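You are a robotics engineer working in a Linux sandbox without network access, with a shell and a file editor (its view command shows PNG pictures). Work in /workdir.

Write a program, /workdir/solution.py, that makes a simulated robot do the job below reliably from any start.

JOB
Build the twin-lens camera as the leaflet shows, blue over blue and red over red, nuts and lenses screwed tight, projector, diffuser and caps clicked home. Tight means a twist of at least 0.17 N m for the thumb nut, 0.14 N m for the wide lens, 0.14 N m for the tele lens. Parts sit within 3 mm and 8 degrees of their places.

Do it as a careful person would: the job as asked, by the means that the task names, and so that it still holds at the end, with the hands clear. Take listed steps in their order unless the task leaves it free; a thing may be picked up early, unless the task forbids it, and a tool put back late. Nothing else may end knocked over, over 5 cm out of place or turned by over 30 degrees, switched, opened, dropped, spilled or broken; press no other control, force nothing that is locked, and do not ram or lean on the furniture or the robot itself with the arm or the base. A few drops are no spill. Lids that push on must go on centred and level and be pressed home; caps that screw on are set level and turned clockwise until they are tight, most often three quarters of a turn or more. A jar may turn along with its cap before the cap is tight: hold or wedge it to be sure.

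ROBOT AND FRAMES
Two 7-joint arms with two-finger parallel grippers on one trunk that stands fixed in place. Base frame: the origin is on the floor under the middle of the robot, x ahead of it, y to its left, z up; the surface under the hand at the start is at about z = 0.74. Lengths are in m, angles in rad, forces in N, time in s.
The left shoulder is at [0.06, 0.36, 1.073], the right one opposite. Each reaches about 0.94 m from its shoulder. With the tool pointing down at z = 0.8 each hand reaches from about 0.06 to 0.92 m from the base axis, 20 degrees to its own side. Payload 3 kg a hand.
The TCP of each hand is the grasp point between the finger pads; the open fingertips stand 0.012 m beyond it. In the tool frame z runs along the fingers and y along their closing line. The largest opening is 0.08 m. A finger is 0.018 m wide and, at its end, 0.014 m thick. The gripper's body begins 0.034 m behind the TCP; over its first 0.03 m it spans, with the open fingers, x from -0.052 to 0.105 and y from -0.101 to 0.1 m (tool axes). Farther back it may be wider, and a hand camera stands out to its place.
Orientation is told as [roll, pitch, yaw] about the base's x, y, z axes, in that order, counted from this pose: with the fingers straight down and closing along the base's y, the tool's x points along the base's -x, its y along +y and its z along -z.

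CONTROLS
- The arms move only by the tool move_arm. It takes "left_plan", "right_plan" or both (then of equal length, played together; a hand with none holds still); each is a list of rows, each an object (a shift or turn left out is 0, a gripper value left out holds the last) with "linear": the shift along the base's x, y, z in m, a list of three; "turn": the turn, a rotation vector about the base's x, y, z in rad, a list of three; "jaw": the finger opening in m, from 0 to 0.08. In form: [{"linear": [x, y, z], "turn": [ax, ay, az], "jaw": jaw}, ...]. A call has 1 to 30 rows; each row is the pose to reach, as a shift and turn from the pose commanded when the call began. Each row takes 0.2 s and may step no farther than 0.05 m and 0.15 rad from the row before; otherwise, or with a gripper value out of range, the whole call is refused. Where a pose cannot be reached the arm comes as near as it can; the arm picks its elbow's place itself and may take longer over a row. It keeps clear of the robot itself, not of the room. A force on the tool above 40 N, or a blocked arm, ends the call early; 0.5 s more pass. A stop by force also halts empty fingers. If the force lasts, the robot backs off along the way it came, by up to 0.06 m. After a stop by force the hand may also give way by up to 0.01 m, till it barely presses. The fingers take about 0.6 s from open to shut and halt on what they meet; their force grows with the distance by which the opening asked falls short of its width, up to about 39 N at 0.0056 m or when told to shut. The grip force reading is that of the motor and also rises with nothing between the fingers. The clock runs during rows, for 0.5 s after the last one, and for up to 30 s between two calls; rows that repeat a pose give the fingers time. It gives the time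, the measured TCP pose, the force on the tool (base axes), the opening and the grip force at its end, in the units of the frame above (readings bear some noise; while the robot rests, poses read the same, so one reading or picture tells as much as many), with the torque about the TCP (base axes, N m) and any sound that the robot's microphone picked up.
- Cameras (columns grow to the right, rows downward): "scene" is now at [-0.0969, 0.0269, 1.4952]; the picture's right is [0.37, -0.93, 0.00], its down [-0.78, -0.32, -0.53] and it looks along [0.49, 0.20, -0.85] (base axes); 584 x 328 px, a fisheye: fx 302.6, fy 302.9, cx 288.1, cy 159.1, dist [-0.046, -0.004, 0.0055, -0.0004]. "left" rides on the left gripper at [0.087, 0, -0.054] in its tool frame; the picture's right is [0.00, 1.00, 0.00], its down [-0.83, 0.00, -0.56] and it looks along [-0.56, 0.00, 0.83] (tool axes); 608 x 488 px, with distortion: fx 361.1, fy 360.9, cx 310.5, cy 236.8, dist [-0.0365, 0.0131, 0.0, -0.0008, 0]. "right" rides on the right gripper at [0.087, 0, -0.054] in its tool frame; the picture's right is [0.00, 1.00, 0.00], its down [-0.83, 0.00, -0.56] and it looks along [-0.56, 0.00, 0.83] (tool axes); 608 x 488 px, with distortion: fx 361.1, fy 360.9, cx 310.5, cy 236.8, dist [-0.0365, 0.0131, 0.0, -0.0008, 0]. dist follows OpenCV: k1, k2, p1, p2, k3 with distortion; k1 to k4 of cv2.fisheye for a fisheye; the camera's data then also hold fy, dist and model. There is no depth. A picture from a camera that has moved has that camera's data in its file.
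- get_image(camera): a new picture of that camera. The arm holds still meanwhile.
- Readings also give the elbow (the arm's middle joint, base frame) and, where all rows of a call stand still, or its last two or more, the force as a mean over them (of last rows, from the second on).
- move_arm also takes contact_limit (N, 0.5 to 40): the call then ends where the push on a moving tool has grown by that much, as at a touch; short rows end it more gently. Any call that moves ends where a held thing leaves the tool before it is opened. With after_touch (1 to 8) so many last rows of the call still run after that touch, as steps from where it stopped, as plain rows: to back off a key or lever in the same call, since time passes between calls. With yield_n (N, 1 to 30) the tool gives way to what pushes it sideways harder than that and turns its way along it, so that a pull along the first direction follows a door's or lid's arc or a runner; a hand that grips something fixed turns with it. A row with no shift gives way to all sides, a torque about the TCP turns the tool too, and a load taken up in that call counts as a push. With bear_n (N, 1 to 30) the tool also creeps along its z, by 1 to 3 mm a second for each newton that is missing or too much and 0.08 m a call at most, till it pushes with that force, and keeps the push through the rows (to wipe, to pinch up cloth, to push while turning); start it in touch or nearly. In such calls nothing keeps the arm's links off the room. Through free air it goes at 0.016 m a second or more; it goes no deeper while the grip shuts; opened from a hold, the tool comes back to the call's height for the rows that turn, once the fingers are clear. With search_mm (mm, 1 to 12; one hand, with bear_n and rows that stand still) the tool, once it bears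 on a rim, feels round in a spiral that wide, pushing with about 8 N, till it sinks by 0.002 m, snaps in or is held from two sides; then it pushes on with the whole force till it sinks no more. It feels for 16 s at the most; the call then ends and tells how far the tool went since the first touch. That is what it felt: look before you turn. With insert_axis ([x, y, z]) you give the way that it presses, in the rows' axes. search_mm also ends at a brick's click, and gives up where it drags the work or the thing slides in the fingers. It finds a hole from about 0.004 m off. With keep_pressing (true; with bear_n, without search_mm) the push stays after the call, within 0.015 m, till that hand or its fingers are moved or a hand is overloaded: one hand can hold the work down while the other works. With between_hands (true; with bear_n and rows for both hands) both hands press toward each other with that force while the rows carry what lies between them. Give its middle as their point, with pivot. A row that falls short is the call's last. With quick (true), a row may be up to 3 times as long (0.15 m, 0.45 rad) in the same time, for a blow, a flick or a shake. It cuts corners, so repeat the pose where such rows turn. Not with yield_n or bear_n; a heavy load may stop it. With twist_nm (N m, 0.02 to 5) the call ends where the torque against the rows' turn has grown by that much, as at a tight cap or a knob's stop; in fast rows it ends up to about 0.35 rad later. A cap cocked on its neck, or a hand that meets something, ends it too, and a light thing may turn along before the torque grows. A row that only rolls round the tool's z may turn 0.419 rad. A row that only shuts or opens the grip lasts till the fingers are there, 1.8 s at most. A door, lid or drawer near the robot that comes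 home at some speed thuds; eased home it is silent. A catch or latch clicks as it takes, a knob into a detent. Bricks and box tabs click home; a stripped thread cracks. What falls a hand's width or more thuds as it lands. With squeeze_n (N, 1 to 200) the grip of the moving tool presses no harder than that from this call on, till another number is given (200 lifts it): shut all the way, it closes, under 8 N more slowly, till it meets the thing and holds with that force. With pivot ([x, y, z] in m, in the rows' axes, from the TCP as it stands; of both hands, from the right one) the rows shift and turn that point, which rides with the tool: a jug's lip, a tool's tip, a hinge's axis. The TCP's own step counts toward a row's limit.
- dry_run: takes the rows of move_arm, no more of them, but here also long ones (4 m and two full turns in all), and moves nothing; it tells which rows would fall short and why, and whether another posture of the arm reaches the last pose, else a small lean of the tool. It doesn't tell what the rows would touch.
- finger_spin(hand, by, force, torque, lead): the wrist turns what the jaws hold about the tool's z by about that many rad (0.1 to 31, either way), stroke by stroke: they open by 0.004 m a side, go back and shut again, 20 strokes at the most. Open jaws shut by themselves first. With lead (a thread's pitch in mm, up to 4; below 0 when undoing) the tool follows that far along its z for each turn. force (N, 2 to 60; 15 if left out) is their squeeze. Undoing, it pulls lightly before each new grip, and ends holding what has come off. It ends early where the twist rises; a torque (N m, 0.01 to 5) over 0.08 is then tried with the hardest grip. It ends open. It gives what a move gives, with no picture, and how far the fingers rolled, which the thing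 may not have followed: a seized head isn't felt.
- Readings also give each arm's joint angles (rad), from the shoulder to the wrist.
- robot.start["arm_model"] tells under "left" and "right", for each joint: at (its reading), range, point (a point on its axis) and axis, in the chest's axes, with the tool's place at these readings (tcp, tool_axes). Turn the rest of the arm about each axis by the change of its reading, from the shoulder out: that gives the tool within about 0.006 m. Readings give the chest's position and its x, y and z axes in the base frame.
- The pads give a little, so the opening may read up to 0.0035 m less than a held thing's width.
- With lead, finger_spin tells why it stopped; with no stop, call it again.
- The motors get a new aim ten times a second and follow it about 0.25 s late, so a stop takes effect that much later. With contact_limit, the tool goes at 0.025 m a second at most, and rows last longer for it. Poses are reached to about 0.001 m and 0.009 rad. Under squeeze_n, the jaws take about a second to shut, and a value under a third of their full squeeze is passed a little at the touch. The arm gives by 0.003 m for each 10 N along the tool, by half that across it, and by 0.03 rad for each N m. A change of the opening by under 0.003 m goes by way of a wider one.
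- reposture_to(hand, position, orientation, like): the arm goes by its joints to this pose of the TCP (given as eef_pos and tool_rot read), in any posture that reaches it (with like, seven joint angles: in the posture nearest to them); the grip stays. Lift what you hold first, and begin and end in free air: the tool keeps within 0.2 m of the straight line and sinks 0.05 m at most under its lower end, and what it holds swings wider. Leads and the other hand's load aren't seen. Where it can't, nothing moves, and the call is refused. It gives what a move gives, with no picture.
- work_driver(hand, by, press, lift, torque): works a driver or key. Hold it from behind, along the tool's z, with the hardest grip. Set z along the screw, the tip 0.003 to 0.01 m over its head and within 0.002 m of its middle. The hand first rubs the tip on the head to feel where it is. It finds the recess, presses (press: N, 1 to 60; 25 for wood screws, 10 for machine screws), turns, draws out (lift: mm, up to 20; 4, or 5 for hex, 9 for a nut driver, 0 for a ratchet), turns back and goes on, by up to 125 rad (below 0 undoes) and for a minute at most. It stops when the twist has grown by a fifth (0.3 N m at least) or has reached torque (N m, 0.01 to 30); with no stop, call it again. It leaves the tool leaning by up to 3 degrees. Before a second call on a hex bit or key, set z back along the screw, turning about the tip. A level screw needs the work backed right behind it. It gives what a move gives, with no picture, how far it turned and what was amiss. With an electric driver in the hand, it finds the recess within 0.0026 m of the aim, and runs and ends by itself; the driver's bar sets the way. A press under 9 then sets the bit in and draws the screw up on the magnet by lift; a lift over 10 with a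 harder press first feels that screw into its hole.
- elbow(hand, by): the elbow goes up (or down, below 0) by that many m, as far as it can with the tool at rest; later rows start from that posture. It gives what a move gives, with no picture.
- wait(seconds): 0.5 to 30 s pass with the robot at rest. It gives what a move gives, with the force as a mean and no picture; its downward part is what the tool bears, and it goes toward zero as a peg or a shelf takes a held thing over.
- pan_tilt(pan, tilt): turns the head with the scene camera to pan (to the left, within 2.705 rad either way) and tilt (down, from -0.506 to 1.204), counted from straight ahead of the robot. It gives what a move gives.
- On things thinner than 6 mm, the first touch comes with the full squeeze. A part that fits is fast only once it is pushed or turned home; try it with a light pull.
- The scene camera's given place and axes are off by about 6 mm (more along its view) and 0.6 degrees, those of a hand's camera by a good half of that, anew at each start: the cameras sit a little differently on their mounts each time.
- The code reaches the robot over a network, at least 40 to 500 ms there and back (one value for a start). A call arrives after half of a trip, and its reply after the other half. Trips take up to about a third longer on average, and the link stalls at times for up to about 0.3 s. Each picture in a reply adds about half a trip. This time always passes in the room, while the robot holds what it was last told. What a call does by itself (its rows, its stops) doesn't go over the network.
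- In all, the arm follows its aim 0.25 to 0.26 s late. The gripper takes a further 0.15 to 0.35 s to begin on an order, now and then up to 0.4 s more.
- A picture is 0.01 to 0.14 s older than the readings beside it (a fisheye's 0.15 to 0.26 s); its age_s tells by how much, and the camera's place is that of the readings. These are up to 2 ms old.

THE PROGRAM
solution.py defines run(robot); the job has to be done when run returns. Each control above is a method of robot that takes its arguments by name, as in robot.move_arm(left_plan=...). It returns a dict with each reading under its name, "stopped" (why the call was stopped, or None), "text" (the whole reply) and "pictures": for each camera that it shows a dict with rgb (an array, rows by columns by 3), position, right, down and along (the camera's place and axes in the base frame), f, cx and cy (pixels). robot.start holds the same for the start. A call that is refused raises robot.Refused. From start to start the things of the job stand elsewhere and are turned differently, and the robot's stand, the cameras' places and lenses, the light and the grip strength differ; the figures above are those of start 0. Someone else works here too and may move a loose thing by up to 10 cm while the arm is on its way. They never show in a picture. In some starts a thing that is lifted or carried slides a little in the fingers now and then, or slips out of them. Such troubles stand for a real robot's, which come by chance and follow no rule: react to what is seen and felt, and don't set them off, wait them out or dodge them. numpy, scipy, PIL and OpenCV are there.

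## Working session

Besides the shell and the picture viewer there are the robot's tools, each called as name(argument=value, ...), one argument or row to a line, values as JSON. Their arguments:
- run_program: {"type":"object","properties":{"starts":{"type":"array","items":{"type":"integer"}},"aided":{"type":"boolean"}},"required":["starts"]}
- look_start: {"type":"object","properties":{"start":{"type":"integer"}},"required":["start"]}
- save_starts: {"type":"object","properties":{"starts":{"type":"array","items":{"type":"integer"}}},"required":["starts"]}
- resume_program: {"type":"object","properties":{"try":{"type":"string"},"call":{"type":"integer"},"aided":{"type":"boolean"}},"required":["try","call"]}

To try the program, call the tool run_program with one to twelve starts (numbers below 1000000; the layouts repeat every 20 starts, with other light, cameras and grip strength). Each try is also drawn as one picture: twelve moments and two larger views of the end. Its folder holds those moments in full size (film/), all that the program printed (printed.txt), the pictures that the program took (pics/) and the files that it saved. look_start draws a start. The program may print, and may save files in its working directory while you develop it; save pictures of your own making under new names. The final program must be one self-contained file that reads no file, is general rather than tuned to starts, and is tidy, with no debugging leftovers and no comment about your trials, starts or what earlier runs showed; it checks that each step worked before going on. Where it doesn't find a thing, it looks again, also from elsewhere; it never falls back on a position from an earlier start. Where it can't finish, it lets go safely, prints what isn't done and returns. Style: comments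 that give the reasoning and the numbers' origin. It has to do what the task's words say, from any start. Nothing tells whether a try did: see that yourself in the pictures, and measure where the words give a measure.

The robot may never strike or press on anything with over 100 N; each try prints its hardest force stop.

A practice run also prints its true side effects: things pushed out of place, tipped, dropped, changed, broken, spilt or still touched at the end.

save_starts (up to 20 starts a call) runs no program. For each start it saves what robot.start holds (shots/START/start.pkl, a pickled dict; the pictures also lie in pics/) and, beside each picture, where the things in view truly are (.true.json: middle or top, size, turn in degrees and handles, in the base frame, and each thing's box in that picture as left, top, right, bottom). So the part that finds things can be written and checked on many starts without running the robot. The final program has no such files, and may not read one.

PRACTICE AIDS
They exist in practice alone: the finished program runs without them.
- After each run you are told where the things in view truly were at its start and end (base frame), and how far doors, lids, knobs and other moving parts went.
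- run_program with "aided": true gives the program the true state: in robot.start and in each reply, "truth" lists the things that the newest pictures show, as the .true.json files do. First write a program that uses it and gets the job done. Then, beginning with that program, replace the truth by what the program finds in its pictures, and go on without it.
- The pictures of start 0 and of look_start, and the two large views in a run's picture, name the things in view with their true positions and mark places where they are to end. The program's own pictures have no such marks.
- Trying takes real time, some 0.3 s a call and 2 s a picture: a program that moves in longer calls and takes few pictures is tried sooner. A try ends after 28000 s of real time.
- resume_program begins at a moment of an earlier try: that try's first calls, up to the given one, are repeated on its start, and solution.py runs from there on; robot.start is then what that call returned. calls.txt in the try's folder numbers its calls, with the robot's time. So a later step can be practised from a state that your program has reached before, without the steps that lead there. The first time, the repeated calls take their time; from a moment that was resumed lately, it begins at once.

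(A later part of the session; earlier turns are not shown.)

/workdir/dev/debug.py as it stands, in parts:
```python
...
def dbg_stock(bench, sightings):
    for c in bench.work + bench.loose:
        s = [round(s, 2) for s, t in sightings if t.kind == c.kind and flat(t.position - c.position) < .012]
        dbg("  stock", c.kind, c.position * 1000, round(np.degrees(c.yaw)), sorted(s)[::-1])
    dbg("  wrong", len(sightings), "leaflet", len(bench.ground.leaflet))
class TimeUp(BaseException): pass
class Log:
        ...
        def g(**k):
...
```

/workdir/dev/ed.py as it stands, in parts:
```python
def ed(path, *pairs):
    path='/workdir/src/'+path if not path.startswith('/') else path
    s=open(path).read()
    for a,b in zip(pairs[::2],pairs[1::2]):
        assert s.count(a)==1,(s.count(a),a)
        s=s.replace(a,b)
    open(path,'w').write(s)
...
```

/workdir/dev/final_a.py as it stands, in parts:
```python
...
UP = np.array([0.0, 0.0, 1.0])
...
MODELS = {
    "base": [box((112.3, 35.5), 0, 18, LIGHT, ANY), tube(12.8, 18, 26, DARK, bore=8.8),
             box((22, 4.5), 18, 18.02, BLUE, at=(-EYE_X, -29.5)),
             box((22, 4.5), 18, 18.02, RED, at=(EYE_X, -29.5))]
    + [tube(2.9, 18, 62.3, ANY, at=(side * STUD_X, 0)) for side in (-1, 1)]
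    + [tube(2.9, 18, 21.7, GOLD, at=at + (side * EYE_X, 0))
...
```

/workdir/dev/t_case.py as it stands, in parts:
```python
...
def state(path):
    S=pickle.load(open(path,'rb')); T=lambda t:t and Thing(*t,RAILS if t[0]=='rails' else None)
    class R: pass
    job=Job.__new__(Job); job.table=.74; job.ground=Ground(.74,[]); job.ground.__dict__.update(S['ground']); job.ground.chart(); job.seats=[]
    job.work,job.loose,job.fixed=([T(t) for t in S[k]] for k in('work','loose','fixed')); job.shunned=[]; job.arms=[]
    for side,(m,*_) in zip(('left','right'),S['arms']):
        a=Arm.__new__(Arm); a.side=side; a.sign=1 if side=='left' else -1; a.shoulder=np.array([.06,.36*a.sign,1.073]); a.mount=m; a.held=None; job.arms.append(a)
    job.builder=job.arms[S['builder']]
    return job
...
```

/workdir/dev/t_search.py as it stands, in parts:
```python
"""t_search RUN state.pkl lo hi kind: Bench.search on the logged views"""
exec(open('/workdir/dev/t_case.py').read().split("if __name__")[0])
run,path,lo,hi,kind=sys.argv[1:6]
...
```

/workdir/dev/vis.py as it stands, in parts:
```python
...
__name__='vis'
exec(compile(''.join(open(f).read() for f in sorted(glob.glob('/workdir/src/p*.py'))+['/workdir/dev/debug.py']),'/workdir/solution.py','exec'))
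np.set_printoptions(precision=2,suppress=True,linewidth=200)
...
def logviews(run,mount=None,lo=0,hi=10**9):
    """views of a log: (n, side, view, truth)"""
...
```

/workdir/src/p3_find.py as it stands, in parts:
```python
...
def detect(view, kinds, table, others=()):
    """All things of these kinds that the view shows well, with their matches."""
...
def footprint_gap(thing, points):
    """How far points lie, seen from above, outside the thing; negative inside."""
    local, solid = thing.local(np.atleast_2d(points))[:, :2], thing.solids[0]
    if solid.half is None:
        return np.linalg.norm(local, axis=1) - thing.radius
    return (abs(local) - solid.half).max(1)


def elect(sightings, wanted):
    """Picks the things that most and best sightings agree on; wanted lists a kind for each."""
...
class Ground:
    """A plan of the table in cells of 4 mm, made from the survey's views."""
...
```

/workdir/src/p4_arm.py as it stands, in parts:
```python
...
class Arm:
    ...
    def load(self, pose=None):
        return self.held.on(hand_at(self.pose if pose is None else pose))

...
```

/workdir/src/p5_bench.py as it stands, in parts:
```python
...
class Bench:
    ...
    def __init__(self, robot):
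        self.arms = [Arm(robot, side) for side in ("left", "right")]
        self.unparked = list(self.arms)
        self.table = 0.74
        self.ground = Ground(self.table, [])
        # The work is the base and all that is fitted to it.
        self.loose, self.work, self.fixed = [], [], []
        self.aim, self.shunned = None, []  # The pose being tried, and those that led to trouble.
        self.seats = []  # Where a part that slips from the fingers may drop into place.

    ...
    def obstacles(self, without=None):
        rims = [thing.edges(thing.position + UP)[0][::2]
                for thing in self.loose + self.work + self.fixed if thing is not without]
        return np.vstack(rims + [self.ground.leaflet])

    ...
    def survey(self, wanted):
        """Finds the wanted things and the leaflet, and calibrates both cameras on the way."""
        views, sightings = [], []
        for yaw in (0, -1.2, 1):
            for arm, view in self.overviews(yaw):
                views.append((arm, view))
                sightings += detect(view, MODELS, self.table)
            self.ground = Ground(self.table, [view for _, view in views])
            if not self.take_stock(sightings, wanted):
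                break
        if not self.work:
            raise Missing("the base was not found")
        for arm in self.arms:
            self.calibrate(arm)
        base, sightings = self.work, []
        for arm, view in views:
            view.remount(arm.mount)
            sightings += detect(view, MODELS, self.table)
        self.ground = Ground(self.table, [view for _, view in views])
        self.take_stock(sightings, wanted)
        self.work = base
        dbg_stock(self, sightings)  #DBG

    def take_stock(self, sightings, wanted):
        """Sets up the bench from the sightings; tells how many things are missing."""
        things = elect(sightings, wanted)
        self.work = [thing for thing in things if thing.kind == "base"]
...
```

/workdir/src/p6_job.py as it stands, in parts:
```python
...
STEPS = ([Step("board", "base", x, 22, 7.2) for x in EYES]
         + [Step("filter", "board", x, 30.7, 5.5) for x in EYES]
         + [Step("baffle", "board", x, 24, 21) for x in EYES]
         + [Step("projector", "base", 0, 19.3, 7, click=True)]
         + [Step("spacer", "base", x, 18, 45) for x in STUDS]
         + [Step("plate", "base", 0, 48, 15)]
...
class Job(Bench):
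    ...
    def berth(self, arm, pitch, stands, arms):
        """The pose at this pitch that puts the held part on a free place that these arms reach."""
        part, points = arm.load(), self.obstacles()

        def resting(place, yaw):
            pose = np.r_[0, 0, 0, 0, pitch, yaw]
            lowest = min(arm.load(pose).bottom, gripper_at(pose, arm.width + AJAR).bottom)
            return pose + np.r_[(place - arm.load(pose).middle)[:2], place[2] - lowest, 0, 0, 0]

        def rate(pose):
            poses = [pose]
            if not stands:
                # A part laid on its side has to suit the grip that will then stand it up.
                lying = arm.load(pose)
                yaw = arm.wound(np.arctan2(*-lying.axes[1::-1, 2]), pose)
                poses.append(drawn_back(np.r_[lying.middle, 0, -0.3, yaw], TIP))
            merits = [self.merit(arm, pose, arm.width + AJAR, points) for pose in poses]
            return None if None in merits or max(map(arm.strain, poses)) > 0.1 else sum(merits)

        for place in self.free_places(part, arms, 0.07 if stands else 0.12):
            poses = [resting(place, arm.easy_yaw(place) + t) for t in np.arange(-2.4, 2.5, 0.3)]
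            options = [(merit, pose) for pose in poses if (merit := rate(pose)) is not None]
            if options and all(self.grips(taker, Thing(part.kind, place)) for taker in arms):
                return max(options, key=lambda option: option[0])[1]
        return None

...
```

resume_program(
  try="046_start171",
  call=119,
  aided=true,
)

```text
start 171: the program ran to its end; ended at 387 s after 101 calls; force stops 0; side effects: none; picture: runs/048_start171/film.png
truly, at the start (base frame, m): camera base middle [0.457, 0.176, 0.771], turned 80.0 degrees; sensor board middle [0.359, 0.385, 0.747], turned -41.0 degrees; light baffle middle [0.444, 0.441, 0.751], turned 16.0 degrees; spacer middle [0.57, 0.195, 0.755], turned -10.0 degrees; sensor board middle [0.349, 0.154, 0.747], turned -73.0 degrees; light baffle middle [0.359, 0.312, 0.751], turned -159.0 degrees; spacer middle [0.595, 0.02, 0.755], turned 144.0 degrees; front plate middle [0.562, 0.433, 0.759], turned -87.0 degrees; thumb nut middle [0.553, 0.096, 0.747], turned -123.0 degrees; thumb nut middle [0.553, -0.188, 0.747], turned 111.0 degrees; dot projector middle [0.339, -0.277, 0.753], turned 170.0 degrees; diffuser middle [0.709, -0.242, 0.749], turned 167.0 degrees; wide lens middle [0.325, 0.016, 0.76], turned -58.0 degrees; lens cap middle [0.432, -0.03, 0.746], turned -101.0 degrees; tele lens middle [0.461, -0.178, 0.77], turned 30.0 degrees; lens cap middle [0.521, -0.059, 0.746], turned 59.0 degrees
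truly, at the end (base frame, m): camera base middle [0.457, 0.176, 0.771], turned 80.0 degrees; sensor board middle [0.391, 0.622, 0.747], turned -99.0 degrees; filter cell middle [0.407, 0.516, 0.747], turned -142.0 degrees; light baffle middle [0.444, 0.441, 0.751], turned 16.0 degrees; spacer middle [0.57, 0.195, 0.755], turned -10.0 degrees; sensor board middle [0.448, 0.126, 0.769], turned -100.0 degrees; filter cell middle [0.423, 0.391, 0.747], turned 2.0 degrees; light baffle middle [0.359, 0.312, 0.751], turned -159.0 degrees; spacer middle [0.595, 0.02, 0.755], turned 144.0 degrees; front plate middle [0.562, 0.433, 0.759], turned -87.0 degrees; thumb nut middle [0.553, 0.096, 0.747], turned -123.0 degrees; thumb nut middle [0.553, -0.188, 0.747], turned 111.0 degrees; dot projector middle [0.339, -0.277, 0.753], turned 170.0 degrees; diffuser middle [0.709, -0.242, 0.749], turned 167.0 degrees; wide lens middle [0.325, 0.016, 0.76], turned -58.0 degrees; lens cap middle [0.432, -0.03, 0.746], turned -101.0 degrees
[6 215s]   unwind left 0.47 -> 0.473 [-0.1 -0.1 -0.1  0.   0.  -1. ]
[7 217s]   unwind left 0.47 -> 0.473 [0. 0. 0. 0. 0. 0.]
[11 224s]   unwind left 0.45 -> 0.094 [-0.2 -0.3 -0.3  2.   1.  -5. ]
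[17 235s]   work [-0.1 -0.   0. ] 0.0012 0.93 0.92 T[-0.1  0.5 -0.1]yaw-0
[17 235s] seek board [388. 126.] 0.74 [385.4 128.3 746.2] 0 T[-0.4 -0.3  0.8]yaw-0
[17 235s] == board -50
[17 235s]   shift right board 0 [  0.    0.  166.1] 26.6 [0. 0. 1.]
[22 269s]   pick board [-0.1 -0.1  0. ] 0.55 T[-0.3 -0.2  0. ]yaw0
[22 269s]   pick edges board [ 0. -0.  0.] 0.78 T[-0.3 -0.2  0. ]yaw0
[25 271s]   pick board [-0.2 -0.2  0. ] 0.25 T[-0.1  0.   0. ]yaw0
[25 271s]   pick edges board [-0.  0.  0.] 0.84 T[-0.1  0.   0. ]yaw0
[36 282s]   pick board [-0.2  0.9  0. ] 0.4 T[0.1 0.1 0. ]yaw-1
[36 282s]   held [-0.5 -0.  17.5] 0.0259 T[0.1 0.1 0. ]yaw-1
[37 284s]   set down right board [635.8 -86.5 757.6] [ 0.   0.  70.4] 0.0 True
[42 297s]   shift left board 0 [ 0.  25.8 34.2] 26.6 [25.8  0.   1. ]
[47 308s]   pick board [-0.1  0.6  0. ] 0.95 T[-0.2 -0.3  0. ]yaw-0
[50 311s]   pick board [-0.2 -0.1  0. ] 0.94 T[-0.  -0.2  0. ]yaw-0
[58 320s]   pick board [ 0.3 -0.3  0. ] 0.94 T[-0.3  0.1  0. ]yaw-0
[58 320s]   held [-9.7 -0.  18.7] 0.0255 T[-0.3  0.1  0. ]yaw-0
[59 322s]   set down left board [391.4 622.3 761.2] [  0.   25.8 -23.9] 0.0 True
[68 344s]   unwind left 0.51 -> 0.049 [ 0.1  0.   0.4  2.  -5.  -2. ]
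[72 347s]   pick board [-1.1 -0.3  0. ] 0.89 T[-0.1 -0.3  0. ]yaw-0
[75 350s]   pick board [-0.3 -0.   0. ] 0.91 T[ 0.2 -0.2  0. ]yaw-0
[84 359s]   pick board [-0. -0.  0.] 0.86 T[ 0.2 -0.2  0. ]yaw-0
[84 359s]   held [ 0.3  0.  17.4] 0.0254 T[ 0.2 -0.2  0. ]yaw-0
[90 370s]   grip [-1.  -0.   0.8] [-0.  -0.8  0.1] 0.76 0.9 T[-0.  -0.  -0.1]yaw-0 T[-0.6  0.7  0.7]yaw-0
[90 370s]   work [-0.2  0.2  0. ] 0.0033 0.65 0.94 T[ 0.1  0.4 -0.1]yaw-0
[90 370s]   host [-0. -0.  0.] 0.0 0.64
[93 374s]   aim T[ 0.1 -0.4  0. ]yaw-0 T[ 0.1  0.4 -0.1]yaw-0
[94 376s]   touch -0.3  T[-0.4 -0.2  0.3]yaw-0
[98 379s]   work [ 0.2 -0.2  0. ] -0.0008 0.74 0.91 T[-0.1  0.6 -0.1]yaw-0
[98 379s]   confirm board [-0.5  0.3  0. ] 0.0036 0.73 0.95 T[-0.2 -0.4  0. ]yaw-1 T[-0.7 -0.1  0. ]yaw-0
[100 385s]   unwind left -0.56 -> -0.559 [-0.1 -0.3 -0.3  2.   2.   2. ]
[101 387s]   unwind left -0.56 -> -0.559 [0.  0.  0.1 0.  0.  0. ]
The camera is built.
[101 387s] real time 314 cpu 29
```

resume_program(
  try="046_start177",
  call=236,
  aided=true,
)

```text
start 177: the program ran to its end; ended at 760 s after 108 calls; force stops 0; side effects: none; picture: runs/049_start177/film.png
truly, at the start (base frame, m): camera base middle [0.516, 0.207, 0.771], turned -96.0 degrees; sensor board middle [0.356, 0.518, 0.747], turned 54.0 degrees; filter cell middle [0.551, 0.362, 0.747], turned 7.0 degrees; light baffle middle [0.512, 0.42, 0.751], turned -5.0 degrees; sensor board middle [0.505, 0.629, 0.747], turned -123.0 degrees; filter cell middle [0.604, 0.129, 0.747], turned -53.0 degrees; light baffle middle [0.676, 0.271, 0.751], turned -21.0 degrees; spacer middle [0.494, 0.354, 0.755], turned 145.0 degrees; front plate middle [0.656, 0.512, 0.759], turned -89.0 degrees; thumb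 nut middle [0.39, 0.098, 0.747], turned 34.0 degrees; thumb nut middle [0.653, 0.135, 0.747], turned -144.0 degrees; dot projector middle [0.422, 0.183, 0.753], turned 102.0 degrees; diffuser middle [0.437, -0.09, 0.749], turned -89.0 degrees; wide lens middle [0.511, -0.184, 0.76], turned 27.0 degrees; lens cap middle [0.389, 0.306, 0.746], turned 150.0 degrees; tele lens middle [0.496, -0.101, 0.77], turned 106.0 degrees
truly, at the end (base frame, m): camera base middle [0.51, 0.208, 0.771], turned -95.0 degrees; sensor board middle [0.514, 0.258, 0.769], turned -95.0 degrees; filter cell middle [0.551, 0.362, 0.747], turned 7.0 degrees; light baffle middle [0.512, 0.42, 0.751], turned -5.0 degrees; spacer middle [0.448, -0.006, 0.755], turned 54.0 degrees; sensor board middle [0.505, 0.158, 0.769], turned 85.0 degrees; filter cell middle [0.604, 0.129, 0.747], turned -53.0 degrees; light baffle middle [0.676, 0.271, 0.751], turned -21.0 degrees; spacer middle [0.494, 0.354, 0.755], turned 145.0 degrees; front plate middle [0.656, 0.512, 0.759], turned -89.0 degrees; thumb nut middle [0.39, 0.098, 0.747], turned 34.0 degrees; thumb nut middle [0.653, 0.135, 0.747], turned -144.0 degrees; dot projector middle [0.422, 0.183, 0.753], turned 102.0 degrees; diffuser middle [0.437, -0.09, 0.749], turned -89.0 degrees; wide lens middle [0.511, -0.184, 0.76], turned 27.0 degrees; lens cap middle [0.389, 0.306, 0.746], turned 150.0 degrees
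[14 525s]   work [-0.1 -0.1  0. ] -0.0 0.82 0.85 T[ 0.1  0.1 -0.1]yaw0
[14 525s] seek board [392. 270.] 0.89 [391.5 267.5 748.5] 176 T[-0.5  0.5 -1.5]tilt180yaw-0
[14 525s] == board 50
[14 525s]   shift left board 176 [  0.   28.6 -63.6] 37.6 [-32.7   6.4   0. ]
[18 552s]   pick edges board [-0.3  0.5  0. ] 0.83 T[-0.2 -0.1 -1.5]tilt180yaw-0
[21 555s]   pick edges board [-0.3  0.1  0. ] 0.67 T[ 0.1 -0.2 -1.5]tilt180yaw-0
[24 561s]   held [ 0.6 -0.2  7.9] 0.037 T[ 0.1 -0.2 -1.5]tilt180yaw-0
[25 562s]   set down left board [477.5 699.8 768.2] [  0.  -32.7 -75.6] 0.09 False
[34 589s]   unwind left -0.55 -> -0.03 [-0.3  0.2 -0.2 -3.   0.   3. ]
[44 606s] seek board [480. 694.] 0.99 [479.8 690.4 755.2] 114 T[ 0.2 -0.4 -0.2]tilt115yaw-0
[44 606s]   shift left board 114 [  0.  -17.2 104.1] 37.6 [50.4 68.4  1. ]
[48 640s]   pick edges board [-0.1  0.1  0. ] 0.67 T[ 0.3 -0.4 -0.2]tilt115yaw-0
[51 643s]   pick edges board [0.1 0.1 0. ] 0.56 T[ 0.2 -0.6 -0.2]tilt115yaw-0
[60 655s]   held [-1.9 -0.1  5.6] 0.0376 T[ 0.2 -0.6 -0.2]tilt115yaw-0
[61 657s]   set down left board [487.5 686.7 762.3] [  0.   51.6 -24. ] 0.67 True
[77 692s] seek board [484. 690.] 0.89 [486.2 687.7 747. ] 0 T[-0.2  0.3 -0. ]yaw-0
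[80 718s]   pick board [-0.4  0.1  0. ] 0.93 T[0.2 0.2 0. ]yaw0
[83 721s]   pick board [0.3 0.  0. ] 0.96 T[-0.1  0.2  0. ]yaw0
[90 731s]   pick board [ 0.  -0.1  0. ] 0.93 T[-0.1  0.3  0. ]yaw0
[90 731s]   held [-0.2 -0.2 16.9] 0.0258 T[-0.1  0.3  0. ]yaw0
[94 742s]   unwind left 0.37 -> 0.119 [ 0.2 -0.4  0.1 -3.   4.   0. ]
[98 746s]   grip [ 0.2  0.  -0. ] [-0.   0.5 -0.5] 0.78 0.85 T[0.  0.5 0.5]yaw0 T[0.  0.4 0.5]yaw-0
[98 746s]   work [-0.1  0.1  0. ] 0.0002 0.92 0.93 T[ 0.2  0.  -0.1]yaw0
[98 746s]   host [0. 0. 0.] -0.0001 0.92
[102 751s]   aim T[-0.3  0.1 -0.6]yaw0 T[ 0.2  0.  -0.1]yaw0
[103 753s]   touch -0.1  T[-0.5  0.5  0.1]yaw0
[107 756s]   work [ 0.3 -0.   0. ] -0.0005 0.92 0.95 T[-0.2  0.  -0.1]yaw0
[107 756s]   confirm board [-0.5  0.1  0. ] 0.0049 0.77 0.93 T[ 0.  -0.3  0. ]yaw0 T[-0.5 -0.2  0. ]yaw0
The camera is built.
[108 760s] real time 646 cpu 71
```

```bash
cd /workdir/dev && cat > e1.py <<'E'
from ed import *
ed('p5_bench.py','''        self.work = base
        dbg_stock''','''        self.work = base
        # Whatever else covers the table, as tape or a pen, is taken to be 30 mm high.
        cells = self.ground.cells[~self.ground.bare & (self.ground.inland > 0.015)]
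        gaps = np.min([footprint_gap(thing, cells) for thing in self.loose + self.work], 0)
        self.clutter = cells[gaps > 0.04] + UP * 0.03
        dbg_stock''','''        self.loose, self.work, self.fixed = [], [], []
''','''        self.loose, self.work, self.fixed, self.clutter = [], [], [], np.zeros((0, 3))
''')
ed('p6_job.py','''        part, points = arm.load(), self.obstacles()
''','''        part, points = arm.load(), np.vstack([self.obstacles(), self.clutter])
''')
ed('/workdir/dev/debug.py','"leaflet", len(bench.ground.leaflet))','"leaflet", len(bench.ground.leaflet), "clutter", len(bench.clutter), np.unique(np.round(bench.clutter[:, :2] / .1).astype(int), axis=0).tolist())')
ed('/workdir/dev/t_case.py','job.seats=[]','job.seats=[]; job.clutter=np.zeros((0,3))')
E
./py e1.py; rm e1.py; cat > /tmp/t4.py <<'E'
from vis import *
for run in ('046_start170','046_start173','046_start176','041_start169'):
    V=logviews(run,None,0,60)[:15]; g=Ground(.74,V)
    T=elect([s for v in V for s in detect(v,MODELS,.74)],["base"]+[s.kind for s in STEPS])
    cells=g.cells[~g.bare&(g.inland>.015)]; gaps=np.min([footprint_gap(t,cells) for t in T],0); c=cells[gaps>.04]
    u,n=np.unique(np.round(c[:,:2]/.1).astype(int),axis=0,return_counts=True); print(run,len(T),len(c),list(zip(u.tolist(),n.tolist())))
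E
./py /tmp/t4.py
```

```text
046_start170 18 427 [([10, -3], 66), ([10, -2], 18), ([10, 6], 103), ([10, 7], 240)]
046_start173 18 700 [([3, 0], 2), ([8, -3], 75), ([8, -2], 10), ([8, 6], 113), ([8, 7], 183), ([9, -4], 5), ([9, -3], 42), ([9, 6], 55), ([9, 7], 215)]
046_start176 18 1352 [([9, -4], 48), ([9, -3], 28), ([9, 5], 95), ([9, 6], 233), ([10, -5], 25), ([10, -4], 131), ([10, -3], 48), ([10, -2], 40), ([10, -1], 10), ([10, 3], 25), ([10, 4], 125), ([10, 5], 158), ([10, 6], 371), ([10, 7], 15)]
041_start169 17 779 [([3, -4], 29), ([3, -3], 15), ([4, -4], 20), ([4, -3], 10), ([8, 5], 8), ([8, 6], 40), ([9, -5], 7), ([9, -4], 136), ([9, -3], 20), ([9, 5], 132), ([9, 6], 278), ([10, 5], 12), ([10, 6], 72)]
```

```bash
cd /workdir; ls; ls src dev; wc -l src/*; cat build.sh; cat /tmp/inj.py
```

```text
build.sh
dev
pics
runs
shots
solution.py
src
start0
dev:
ba.py
base.py
cam.py
debug.py
digest.sh
drops.py
ed.py
ends.py
final_a.py
inject.py
joints.py
mech.py
mech2.py
mkresume.py
multi.py
pics.py
py
replay.py
t_218.py
t_cal.py
t_case.py
t_det.py
t_det2.py
t_dim.py
t_dim2.py
t_dim3.py
t_dim4.py
t_gold.py
t_hunt.py
t_map.py
t_plan.py
t_search.py
tcp.py
tight.py
track.py
truth.py
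util.py
vis.py
x_drop.py
x_hand.py
x_lean.py
x_topple.py
x_twist.py

src:
p0_head.py
p1_models.py
p2_vision.py
p3_find.py
p3b_fallen.py
p4_arm.py
p5_bench.py
p6_job.py
    41 src/p0_head.py
   217 src/p1_models.py
   315 src/p2_vision.py
   197 src/p3_find.py
   165 src/p3b_fallen.py
   202 src/p4_arm.py
   379 src/p5_bench.py
   512 src/p6_job.py
  2028 total
#!/bin/bash
# ./build.sh [final]
cd /workdir
if [ "$1" = final ]; then cat src/p*.py | grep -v '#DBG$' > solution.py; else cat src/p*.py dev/debug.py $1 > solution.py; fi
python -m py_compile solution.py && wc -l solution.py; rm -rf __pycache__


# ---- development only: lets parts fall in mid-move, like a slip
INJ = {"p": 0.0, "max": 99, "n": 0, "last": None}
_getattr = Log.__getattr__
def _inj(s, name):
    g = _getattr(s, name)
    if name != "move_arm": return g
    def h(**k):
        side = "left" if "left_plan" in k else "right"; rows = k[side + "_plan"]; last = INJ["last"]
        if "rng" not in INJ: INJ["rng"] = np.random.default_rng(int(abs(s.start["left_eef_pos"][0] * 1e4 + s.start["right_eef_pos"][1] * 1e6)) + INJ.get("seed", 0))
        rng = INJ["rng"]
        held = last and last[side + "_opening"] > 0.01 and last[side + "_grasp_force"] > 10
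        if (held and len(k) == 1 and len(rows) >= 4 and "jaw" not in rows[0] and INJ["n"] < INJ["max"]
                and max(flat(r.get("linear", (0, 0, 0))) for r in rows) > 0.04 and INJ.get("ok", lambda: True)() and rng.random() < INJ["p"]):
            INJ["n"] += 1
            r = max(0, len(rows) - int(rng.integers(2, 7))); w = last[side + "_opening"] + 0.012
            rows = [dict(row) for row in rows[:r + 4]]
            while len(rows) < r + 4: rows.append(dict(rows[-1]))
            for row in rows[r:]: row["jaw"] = min(w, 0.08)
            g(**{side + "_plan": rows[:30]})
            out = g(**{side + "_plan": [{"jaw": 0}]})
            out["stopped"] = "injected slip"
            dbg("INJECTED at row", r, "of", len(k[side + "_plan"]))
        else:
            out = g(**k)
        INJ["last"] = out
        return out
    return h
Log.__getattr__ = _inj
INJ["p"], INJ["max"] = 0.3, 5; DBG["limit"] = 4200
_lu = Job.line_up
def line_up(self, step):
    INJ["in"] = True
    try: return _lu(self, step)
    finally: INJ["in"] = False
Job.line_up = line_up
INJ["ok"] = lambda: INJ.get("in")
```

```bash
cd /workdir; cat src/p6_job.py
```

```text
# ---------------------------------------------------------------- the job

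Step = namedtuple("Step", "kind host x z mouth click thread twist", defaults=(False, 0, 0))
# The leaflet's steps. Each part goes on its host, x mm along the base, its foot z mm over the
# table; mouth mm higher it first meets what guides it. A thread takes it down the last so many
# mm, and twist is the least that counts as tight (N m).
EYES, STUDS = (-EYE_X, EYE_X), (-STUD_X, STUD_X)
STEPS = ([Step("board", "base", x, 22, 7.2) for x in EYES]
         + [Step("filter", "board", x, 30.7, 5.5) for x in EYES]
         + [Step("baffle", "board", x, 24, 21) for x in EYES]
         + [Step("projector", "base", 0, 19.3, 7, click=True)]
         + [Step("spacer", "base", x, 18, 45) for x in STUDS]
         + [Step("plate", "base", 0, 48, 15)]
         + [Step("nut", "base", x, 54, 9, thread=5.7, twist=0.17) for x in STUDS]
         + [Step("diffuser", "plate", 0, 49, 5.2, click=True),
            Step("wide", "plate", -EYE_X, 54, 4.3, thread=4.3, twist=0.14),
            Step("tele", "plate", EYE_X, 54, 4.3, thread=4.3, twist=0.14),
            Step("blue cap", "wide", -EYE_X, 84.5, 9.8, click=True),
            Step("red cap", "tele", EYE_X, 104.5, 9.7, click=True)])
PITCH = 1 * MM
# Squeezes (N): parts slide in the fingers under 15 N; 200 stands for the hardest grip.
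FIRM, HARDEST = 28, 200


class Job(Bench):
    """Builds the camera with the arm that reaches it best; the other one hands parts over."""

    def __init__(self, robot):
        super().__init__(robot)
        self.builder, self.troubled, self.doubts = self.arms[0], False, []

    def prepare(self):
        self.survey(["base"] + [step.kind for step in STEPS])
        large = [thing for thing in self.work + self.loose if thing.kind in ("base", "plate")]
        self.builder = min(self.arms,
                           key=lambda arm: max(flat(t.position - arm.shoulder) for t in large))

    def do(self, step):
        """Carries out one step, with up to six tries."""
        for tries_left in reversed(range(6)):
            try:
                self.seats = [self.seat(step).moved(UP * step.thread * MM)]
                self.recover()
                self.fetch(step)
                self.insert(step)
                if step.thread:
                    self.screw(step)
                self.confirm(step)
                return
            except Trouble as trouble:
                print(f"{step.kind}: {trouble}")
                self.troubled = True
                if not tries_left or isinstance(trouble, Missing):
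                    raise

    def host(self, step):
        place = self.work[0].point([step.x * MM, 0, 0])
        return min((thing for thing in self.work if thing.kind == step.host),
                   key=lambda thing: flat(thing.position - place))

    def seat(self, step):
        """The step's part as it is to end."""
        host = self.host(step)
        x, y, _ = host.point([step.x * MM if host.kind in ("base", "plate") else 0, 0, 0])
        return Thing(step.kind, [x, y, self.table + step.z * MM], rz(self.work[0].yaw))

    def seating(self, step, held, yaw, height=0):
        """The pose that brings a held part so many mm over its seat, as near this yaw as fits."""
        seat = self.seat(step)
        if step.kind in KEYED:
            part = held.on(hand_at(pose_for(held, seat.position, yaw)))
            yaw += wrap(seat.yaw - part.yaw, KEYED[step.kind])
        return pose_for(held, seat.position + UP * height * MM, yaw)

    def seatings(self, step, held, room):
        """The yaws at which the builder can seat a held part, with their merits, the best first."""
        arm, points, found = self.builder, self.obstacles(), []
        for turn in np.arange(-WRIST, WRIST, 1.3 if step.kind in KEYED else 0.1):
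            pose = self.seating(step, held, arm.easy_yaw(self.seat(step).position) + turn)
            merit = self.merit(arm, pose, GRIPS[step.kind].width + AJAR, points, room)
            if merit is not None:
                found.append((merit, pose[5]))
        return sorted(found, reverse=True)

    # ------------------------------------------------------------ taking parts

    def fetch(self, step):
        """Ends with the step's part in the builder's fingers, held upright."""
        for _ in range(8):
            parts = [thing for thing in self.loose if thing.kind == step.kind]
            # One that has fallen comes first: it may lie in the way.
            part = min(parts or [self.seek(step.kind, self.work[0].position)], key=lambda thing: (
                self.stands(thing), flat(thing.position - self.seat(step).position)))
            ready = self.stands(part) or part.kind == "plate"
            grips = self.grips(self.builder, part) if ready else []
            if part.kind in KEYED:
                grips = [(merit + seatings[0][0], pose, width) for merit, pose, width in grips
                         if (seatings := self.seatings(step, part.within(hand_at(pose)), MM))]
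            if grips:
                if self.pick(self.builder, part, *max(grips, key=lambda grip: grip[0])[1:]):
                    return
                continue
            # It is too far off, hemmed in or fallen: it has to be moved, or else a neighbour first.
            if not any(map(self.shift, chain([part], self.hindrances(part)))) \
                    and not self.drag(part):
                raise Trouble(f"there is no room to take the {part.kind}")
        raise Trouble(f"the {step.kind} could not be taken")

    def takes(self, part):
        """Each arm's best way to take a part, leaning if need be: arm, merit, pose and width."""
        found, leans = [], np.linspace(-0.45, 0.45, 7)
        if self.stands(part) or part.kind == "plate":
            found = [(arm, *grip) for arm in self.arms for grip in self.grips(arm, part, leans)[:1]]
        if not found and part.kind != "plate":
            found = [(arm, *grip) for arm in self.arms for grip in self.rescues(arm, part)[:1]]
        return found

    def hindrances(self, part):
        """The part's neighbours, the nearest first: all that are as close as the fingers need
        (40 mm), and those within the gripper's width whose absence would let it be taken."""
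        loose = self.loose
        for other in sorted(loose, key=lambda thing: footprint_gap(thing, part.middle)):
            gap = footprint_gap(other, part.middle) - part.radius
            if other is not part and gap < 0.13:
                self.loose = [thing for thing in loose if thing is not other]
                hinders, self.loose = gap < 0.04 or self.takes(part), loose
                if hinders:
                    yield other

    def shift(self, part):
        """Has either arm move a part to a free place; False if neither can."""
        options = self.takes(part)
        if options:
            arm, _, pose, width = max(options, key=lambda option: option[1])
            dbg("  shift", arm.side, part.kind, round(np.degrees(part.tilt)), np.degrees(pose[3:]), width * 1000, np.array(landing(part.within(hand_at(pose)))) * (57.3, 100, 1))  #DBG
            if self.pick(arm, part, pose, width):
                self.set_down(arm)
        return bool(options)

    def drag(self, part):
        """Draws a part that no grip fits 40 mm into the open, with the shut fingertips on top of
        it; False if there is no room even for that."""
        points, top = self.obstacles(part), np.r_[part.middle[:2], part.extent(UP)]
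        walls = cKDTree(points[points[:, 2] > part.bottom + 2 * MM, :2])
        tracks = [np.outer((0, 0.2, 0.5, 1), rz(k * np.pi / 8)[:, 0] * 0.04) for k in range(16)]
        track = max(tracks, key=lambda track: walls.query((top + track)[:, :2])[0].sum()
                    * self.ground.holds(top + 2 * track).all())
        options = []
        for arm in self.arms:
            for yaw, pitch in grid(np.arange(24) * np.pi / 12, np.linspace(-0.4, 0.4, 5)):
                poses = [drawn_back(np.r_[top + way, 0, pitch, arm.wound(yaw, top)], TIP)
                         for way in track]
                merits = [self.merit(arm, pose, 0, points) for pose in poses]
                if None not in merits:
                    options.append((min(merits), arm, poses[0]))
        if options:
            _, arm, self.aim = max(options, key=lambda option: option[0])
            dbg("  drag", arm.side, part.kind, track[-1] * 1000, np.degrees(self.aim[3:]))  #DBG
            self.travel(arm, drawn_back(self.aim, 0.02), 0)
            arm.feel(drawn_back(self.aim, -5 * MM))
            arm.go(arm.pose + np.r_[track[-1], 0, 0, 0], step=0.01)
            arm.go(drawn_back(arm.pose, 0.03))
            self.seek_anew(part)
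        return bool(options)

    def sight(self, arm, part, reach, least=GOOD_MATCH):
        """The part as a new picture shows it within reach (m) of its place, or None."""
        view, others = arm.look(), self.things(part.position, part)
        if self.stands(part):
            found, score = locate(view, part, reach, others)
            dbg("  pick", part.kind, (found.position - part.position) * 1000, round(score, 2), dbg_truth(found))  #DBG
            if score > least:
                return found
            part = found if flat(found.position - part.position) < 2 * MM else part
        # Glare may wash out its colours; then its edges must show that it hasn't moved. A fallen
        # part was measured from three sides, so a fifth of its edges will do.
        found, share = fit([view], part, spread_of(part, 0.3 * MM, 0), others)
        dbg("  pick edges", part.kind, (found.position - part.position) * 1000, round(share, 2), dbg_truth(found))  #DBG
        return found if share > (0.6 if self.stands(part) else 0.2) else None

    def pick(self, arm, part, pose, width):
        """Takes the part in about this pose. False if it lies elsewhere or otherwise than was
        thought; it has then been found anew."""
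        self.aim = pose
        offset, turn = pose[:3] - part.position, pose[5] - part.yaw
        # Two looks, the second with the fingertips just over the part: it may be moved any time.
        over = depth_in_hand(part, pose) + 5 * MM
        roomy = self.gaps(pose, width + WIDE, self.obstacles(part)).min() > 2 * MM
        self.travel(arm, drawn_back(pose, over + 0.03), width + (WIDE if roomy else AJAR))
        for reach in (10 * MM, 3 * MM):
            found = self.sight(arm, part, reach)
            if not found:
                self.seek_anew(part)
                return False
            self.loose[self.loose.index(part)], part = found, found
            swing = wrap(part.yaw + turn - pose[5])
            if abs(swing) > 0.5:
                return False
            pose = np.r_[part.position + offset, pose[3:5], pose[5] + swing]
            if reach > 3 * MM:
                arm.go(drawn_back(pose, over))
        arm.settle(drawn_back(pose, over))
        if arm.feel(pose, 3 * MM):
            # Within 2.5 mm of the aim it is the table or the part's own foot.
            short = np.linalg.norm(arm.pose[:3] - pose[:3])
            if short > 2.5 * MM:
                raise Trouble(f"the hand met something beside the {part.kind}")
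            pose = drawn_back(pose, short + 1.5 * MM)
        arm.settle(pose)
        arm.shut(FIRM)
        # In the hand's shadow a light part matches at only 0.5.
        found = self.sight(arm, part, 2 * MM, 0.3) if self.stands(part) else part
        if abs(arm.opening - width + MM) > 3 * MM or not found:
            raise Trouble(f"the {part.kind} is not well between the fingers")
        self.loose.remove(part)
        arm.held, arm.width, arm.taken_at = found.within(hand_at(arm.pose)), width, pose
        # The pads centre the part along their closing line.
        arm.held.position[1] -= arm.held.middle[1]
        dbg("  held", found.within(hand_at(arm.pose)).position * 1000, arm.opening, dbg_truth(found))  #DBG
        arm.go(raised(arm.pose, 0.02), step=0.01)
        return True

    def berth(self, arm, pitch, stands, arms):
        """The pose at this pitch that puts the held part on a free place that these arms reach."""
        part, points = arm.load(), np.vstack([self.obstacles(), self.clutter])

        def resting(place, yaw):
            pose = np.r_[0, 0, 0, 0, pitch, yaw]
            lowest = min(arm.load(pose).bottom, gripper_at(pose, arm.width + AJAR).bottom)
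            return pose + np.r_[(place - arm.load(pose).middle)[:2], place[2] - lowest, 0, 0, 0]

        def rate(pose):
            poses = [pose]
            if not stands:
                # A part laid on its side has to suit the grip that will then stand it up.
                lying = arm.load(pose)
                yaw = arm.wound(np.arctan2(*-lying.axes[1::-1, 2]), pose)
                poses.append(drawn_back(np.r_[lying.middle, 0, -0.3, yaw], TIP))
            merits = [self.merit(arm, pose, arm.width + AJAR, points) for pose in poses]
            return None if None in merits or max(map(arm.strain, poses)) > 0.1 else sum(merits)

        for place in self.free_places(part, arms, 0.07 if stands else 0.12):
            poses = [resting(place, arm.easy_yaw(place) + t) for t in np.arange(-2.4, 2.5, 0.3)]
            options = [(merit, pose) for pose in poses if (merit := rate(pose)) is not None]
            if options and all(self.grips(taker, Thing(part.kind, place)) for taker in arms):
                return max(options, key=lambda option: option[0])[1]
        return None

    def set_down(self, arm):
        """Sets the held part down, if it can upright and where the builder can take it. If there
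        is no free place for that at all, it goes back to where it was taken."""
        pitch, lean, stands = landing(arm.held)
        pose = self.berth(arm, pitch, stands, {arm, self.builder}) if stands else None
        if pose is None:
            pose = self.berth(arm, pitch, stands, {arm})
        if pose is None:
            pose, stands = arm.taken_at, False
            self.shunned.append(pose)
        self.aim = pose
        dbg("  set down", arm.side, arm.held.kind, pose[:3] * 1000, np.degrees(pose[3:]), round(lean, 2), stands)  #DBG
        self.travel(arm, raised(pose, 0.025))
        spare = gripper_at(pose, arm.width + AJAR).bottom - self.table
        arm.feel(raised(pose, -min(spare, 6 * MM)))
        part = arm.load()
        if lean > 0.1 or not stands:
            self.loose.append(part)
            self.let_go(arm, part)
            self.seek_anew(part)
        else:
            self.loose.append(Thing(part.kind, [*part.position[:2], self.table], rz(part.yaw)))
            self.let_go(arm, part)

    def let_go(self, arm, part):
        arm.open(arm.width + AJAR)
        arm.go(drawn_back(arm.pose, depth_in_hand(part, arm.pose) + 0.02), step=0.015)

    # ------------------------------------------------------------ fitting parts

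    def stroke_range(self, step):
        """The widest span of yaws through which the open hand can turn at the step's seat."""
        yaws = np.sort([yaw for _, yaw in self.seatings(step, self.builder.held, 0.5 * MM)])
        spans = np.split(yaws, 1 + np.flatnonzero(np.diff(yaws) > 0.15))
        span = max(spans, key=len)
        if len(span) < 3:
            raise Trouble(f"there is no room to turn the {step.kind}")
        return span[0], span[-1]

    def line_up(self, step):
        """Brings the held part just over its seat, going by pictures of both; gives the yaw."""
        arm = self.builder
        for _ in range(5):
            # The grip was chosen with room to spare, and the fingers' model is 1 mm oversize.
            seatings = self.seatings(step, arm.held, -MM)
            if not seatings:
                raise Trouble(f"there is no room to seat the {step.kind}")
            yaw = self.stroke_range(step)[1] - 0.15 if step.thread else seatings[0][1]
            self.aim = self.seating(step, arm.held, yaw)
            if step.kind == "plate":
                # From straight above, the plate hides all of the base.
                aside = rz(yaw) @ (0, 0.06, 0)
                aside *= -np.sign(aside @ (self.aim[:3] - arm.shoulder))
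                view = self.look_from(arm, self.aim + np.r_[aside + UP * 0.035, 0, 0, 0])
                if not self.follow_work(view, [arm.load()]):
                    self.find_work()
            self.travel(arm, self.seating(step, arm.held, yaw, step.mouth + 24))
            arm.feel(self.seating(step, arm.held, yaw, step.mouth + 4), 4 * MM)
            view = arm.look()
            self.check_grip(view)
            if step.kind != "plate":
                if not self.follow_work(view, [arm.load()]):
                    self.find_work()
                    continue
                self.refine_host(step, view)
            pose = self.seating(step, arm.held, yaw, step.mouth + 2)
            # After a larger change the picture is taken again.
            if flat(pose - arm.pose) < 3 * MM and abs(pose - arm.pose)[3:].max() < 0.06:
                arm.settle(pose)
                return yaw
        raise Trouble(f"the {step.kind} could not be lined up")

    def insert(self, step):
        """Sets the held part on its seat, or on the start of its thread."""
        arm = self.builder

        def short():
            return (arm.load().position[2] - self.seat(step).position[2]) / MM - step.thread

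        for _ in range(3):
            yaw = self.line_up(step)
            dbg("  aim", dbg_truth(arm.load()), dbg_truth(self.work[0]))  #DBG
            arm.heard = ""
            arm.feel(self.seating(step, arm.held, yaw, step.thread - 2))
            dbg("  touch", round(short(), 1), arm.heard, dbg_truth(arm.load()))  #DBG
            if short() > 1.5:
                arm.rows([{}] * 2, bear_n=8, search_mm=4)
                dbg("  search", round(short(), 1), arm.heard, dbg_truth(arm.load()))  #DBG
            for force in (14, 24):
                if step.click and "snap" not in arm.heard:
                    arm.shut(HARDEST)
                    arm.rows([{}] * 8, bear_n=force)
                    dbg("  press", force, round(short(), 1), arm.heard, dbg_truth(arm.load()))  #DBG
            if "snap" in arm.heard if step.click else short() < 2:
                return
            arm.go(raised(arm.pose, (step.mouth + 8 - step.thread - short()) * MM), step=0.01)
        raise Trouble(f"the {step.kind} did not go in")

    def check_grip(self, view):
        """Measures how the held part has slid or turned between the pads."""
        arm = self.builder
        part = arm.load()
        spans = (4 * MM, 0, 4 * MM, 0, 0.05 if part.kind == "plate" else 0.15,
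                 0.3 if part.kind == "board" else 0)
        found, share = pin_down(view, [part], spans, self.work, view.hand.axes)
        if share < 0.6:
            slid = [part.moved(view.hand.axes[:, 2] * by * MM) for by in (7, 14, 21)]
            found, share = pin_down(view, [found] + slid, spans, self.work, view.hand.axes)
        dbg("  grip", (found.position - part.position) @ view.hand.axes * 1000, np.degrees(turn_between(part.axes, found.axes) @ view.hand.axes), round(share, 2), round(match(view, found, self.work), 2), dbg_truth(part), dbg_truth(found))  #DBG
        if share < 0.4:
            raise Trouble(f"the {part.kind} is not well between the fingers")
        # A shift along the line of sight is measured only to 1.5 mm. What shows as less than
        # 2.5 px is therefore left as it was measured on the table.
        outline = part.edges(view.position)[0]
        if np.percentile(np.hypot(*(view.project(found.point(part.local(outline)))
                                    - view.project(outline)).T), 80) > 2.5:
            dbg("  grip changed")  #DBG
            arm.held = found.within(view.hand)

    def refine_host(self, step, view):
        """A host has up to 1 mm of play on the base, so it is measured by itself as well."""
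        host = self.host(step)
        others = [thing for thing in self.work if thing is not host] + [self.builder.load()]
        found, share = fit([view], host, spread_of(host, 0.5 * MM, 0.004), others, widths=(2, 1.5))
        dbg("  host", (found.position - host.position) * 1000, round(found.yaw - host.yaw, 4), round(share, 2))  #DBG
        if share > 0.5:
            self.work[self.work.index(host)] = found

    def roll(self, by, **options):
        """Rolls the builder's hand about the vertical in the longest rows allowed."""
        count = 1 + int(abs(by) / 0.4)
        return self.builder.rows([{"turn": [0, 0, by * (k + 1) / count]} for k in range(count)],
                                 **options)

    def screw(self, step):
        """Turns the part down its thread stroke by stroke, and then tight."""
        arm, (low, high) = self.builder, self.stroke_range(step)
        grip, full = GRIPS[step.kind], 2 * np.pi * step.thread * MM / PITCH
        x, y, _ = arm.load().position
        arm.held, turned, seated, peaks = None, 0, False, []

        def take_anew(yaw):
            rest = np.clip(full - turned, 0, full) * PITCH / (2 * np.pi)
            arm.open(grip.width + AJAR)
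            self.roll(yaw - arm.pose[5])
            arm.settle(np.r_[x, y, self.table + step.z * MM + rest + grip.tip + TIP, 0, 0, yaw])

        while turned < 1.6 * full:
            before = arm.pose[5]
            if seated:
                peak = self.tighten(step, low)
                seated = peak > 0.1
                peaks += [peak] if seated else []
            else:
                # The first stroke presses a little, so that the thread takes.
                free = self.roll(low - before, twist_nm=0.12, **({} if turned else {"bear_n": 3}))
                seated = not free or arm.twist > 0.1
            turned += before - arm.pose[5]
            dbg("  stroke", round(turned, 1), not seated, arm.twist, (arm.pose[:3] - (x, y, self.table)) * 1000)  #DBG
            if peaks and turned < full - 4 * np.pi:
                break
            # A weak grip slips at about 0.2 N m but gains a degree with each pass, so each
            # further pass may do with less of a margin: from a half down to a tenth.
            if peaks and (max(peaks) > (1.6 - 0.1 * len(peaks)) * step.twist or len(peaks) == 5):
                if max(peaks) < step.twist:
                    self.doubts.append(f"the {step.kind} took a twist of only {max(peaks):.2f} N m")
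                return
            take_anew(high)
            if not seated:
                arm.shut(16)
        turned = min(turned, full)
        while turned > -np.pi:
            take_anew(low)
            arm.shut(HARDEST)
            self.roll(high - low)
            turned -= high - low
        arm.held = Thing(step.kind, [0, 0, grip.tip + TIP], TOOL_DOWN)
        raise Trouble(f"the {step.kind} did not run down its thread")

    def tighten(self, step, low):
        """Turns on in small steps with the hardest grip; gives the highest twist that lasted.

        A reading is off by 0.02 N m, so three in a row are averaged. It ends at one and a half
        times the twist that is asked: the base would turn along at about 0.4 N m.
        """
        arm = self.builder
        zero = np.mean([arm.robot.wait(seconds=0.5)[f"{arm.side}_moment"][2] for _ in range(3)])
        arm.shut(HARDEST)
        twists, peak = [0, 0], 0
        while arm.pose[5] > low + 0.05 and len(twists) < 30 and peak < 1.5 * step.twist:
            self.roll(-0.05)
            twists.append(arm.twist - zero)
            peak = max(peak, np.mean(twists[-3:]))
        dbg("  tighten", round(zero, 3), round(peak, 3), np.round(twists[2:], 2).tolist(), arm.heard)  #DBG
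        return peak

    def confirm(self, step):
        """Lets go, and sees from up to three sides whether the part sits in its place."""
        arm = self.builder
        grip, held = arm.pose.copy(), arm.held
        self.let_go(arm, self.seat(step))
        for view in chain([arm.look()], islice(self.views_round(grip[:3]), 2)):
            if self.follow_work(view, [self.seat(step)]):
                seat = self.seat(step)
                spans = 3 * MM, 3 * MM, 0, 0, 0, 0.1 if step.kind in KEYED else 0
                found, share = pin_down(view, [seat], spans, self.work)
                dbg("  confirm", step.kind, (found.position - seat.position) * 1000, round(found.yaw - seat.yaw, 4), round(share, 2), round(match(view, found, self.work), 2), dbg_truth(found), dbg_truth(seat))  #DBG
                if (share > 0.45 and flat(found.position - seat.position) < 2 * MM
                        and abs(wrap(found.yaw - seat.yaw)) < 0.07):
                    self.work.append(found)
                    return
        if step.click or step.thread:
            # The click or the twist has shown it to be fast; pulling at it would lift the base.
            self.work.append(self.seat(step))
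            return
        self.travel(arm, drawn_back(grip, held.height), GRIPS[step.kind].width + WIDE)
        arm.feel(grip, 3 * MM)
        arm.shut(FIRM)
        arm.held = held
        raise Trouble(f"the {step.kind} is not in its place")

    def recover(self):
        """Gets a hand out of wherever a step ended, and a part in it back onto the table."""
        if not self.troubled:
            return
        self.troubled = False
        if self.aim is not None:
            self.shunned.append(self.aim)
        for arm in self.unparked:
            lost = arm.load() if arm.has_lost_part() else None
            if lost or not arm.held:
                arm.open(min(0.08, arm.opening + AJAR))
            with suppress(Trouble):
                arm.move(drawn_back(arm.pose, 0.06), step=0.01)
            if lost:
                self.seek(lost.kind, lost.middle)
            elif arm.held:
                self.set_down(arm)
            else:
                for part in [part for part in self.loose if not self.stands(part)][:1]:
                    self.seek_anew(part)


def run(robot):
    job, steps = Job(robot), list(STEPS)
    try:
        job.prepare()
        while steps:
            dbg("==", steps[0].kind, steps[0].x)  #DBG
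            job.do(steps[0])
            steps.pop(0)
    except Exception as trouble:  # Whatever it is, the hands have to let go and get clear.
        job.troubled = True
        print(f"Stopped: {trouble}. Not done: {', '.join(step.kind for step in steps)}.")
    try:
        job.recover()
        for arm in job.unparked:
            job.park(arm)
    except Trouble as trouble:
        print(f"The hands are not parked: {trouble}.")
    if not steps:
        print(", but ".join(["The camera is built"] + job.doubts) + ".")
```

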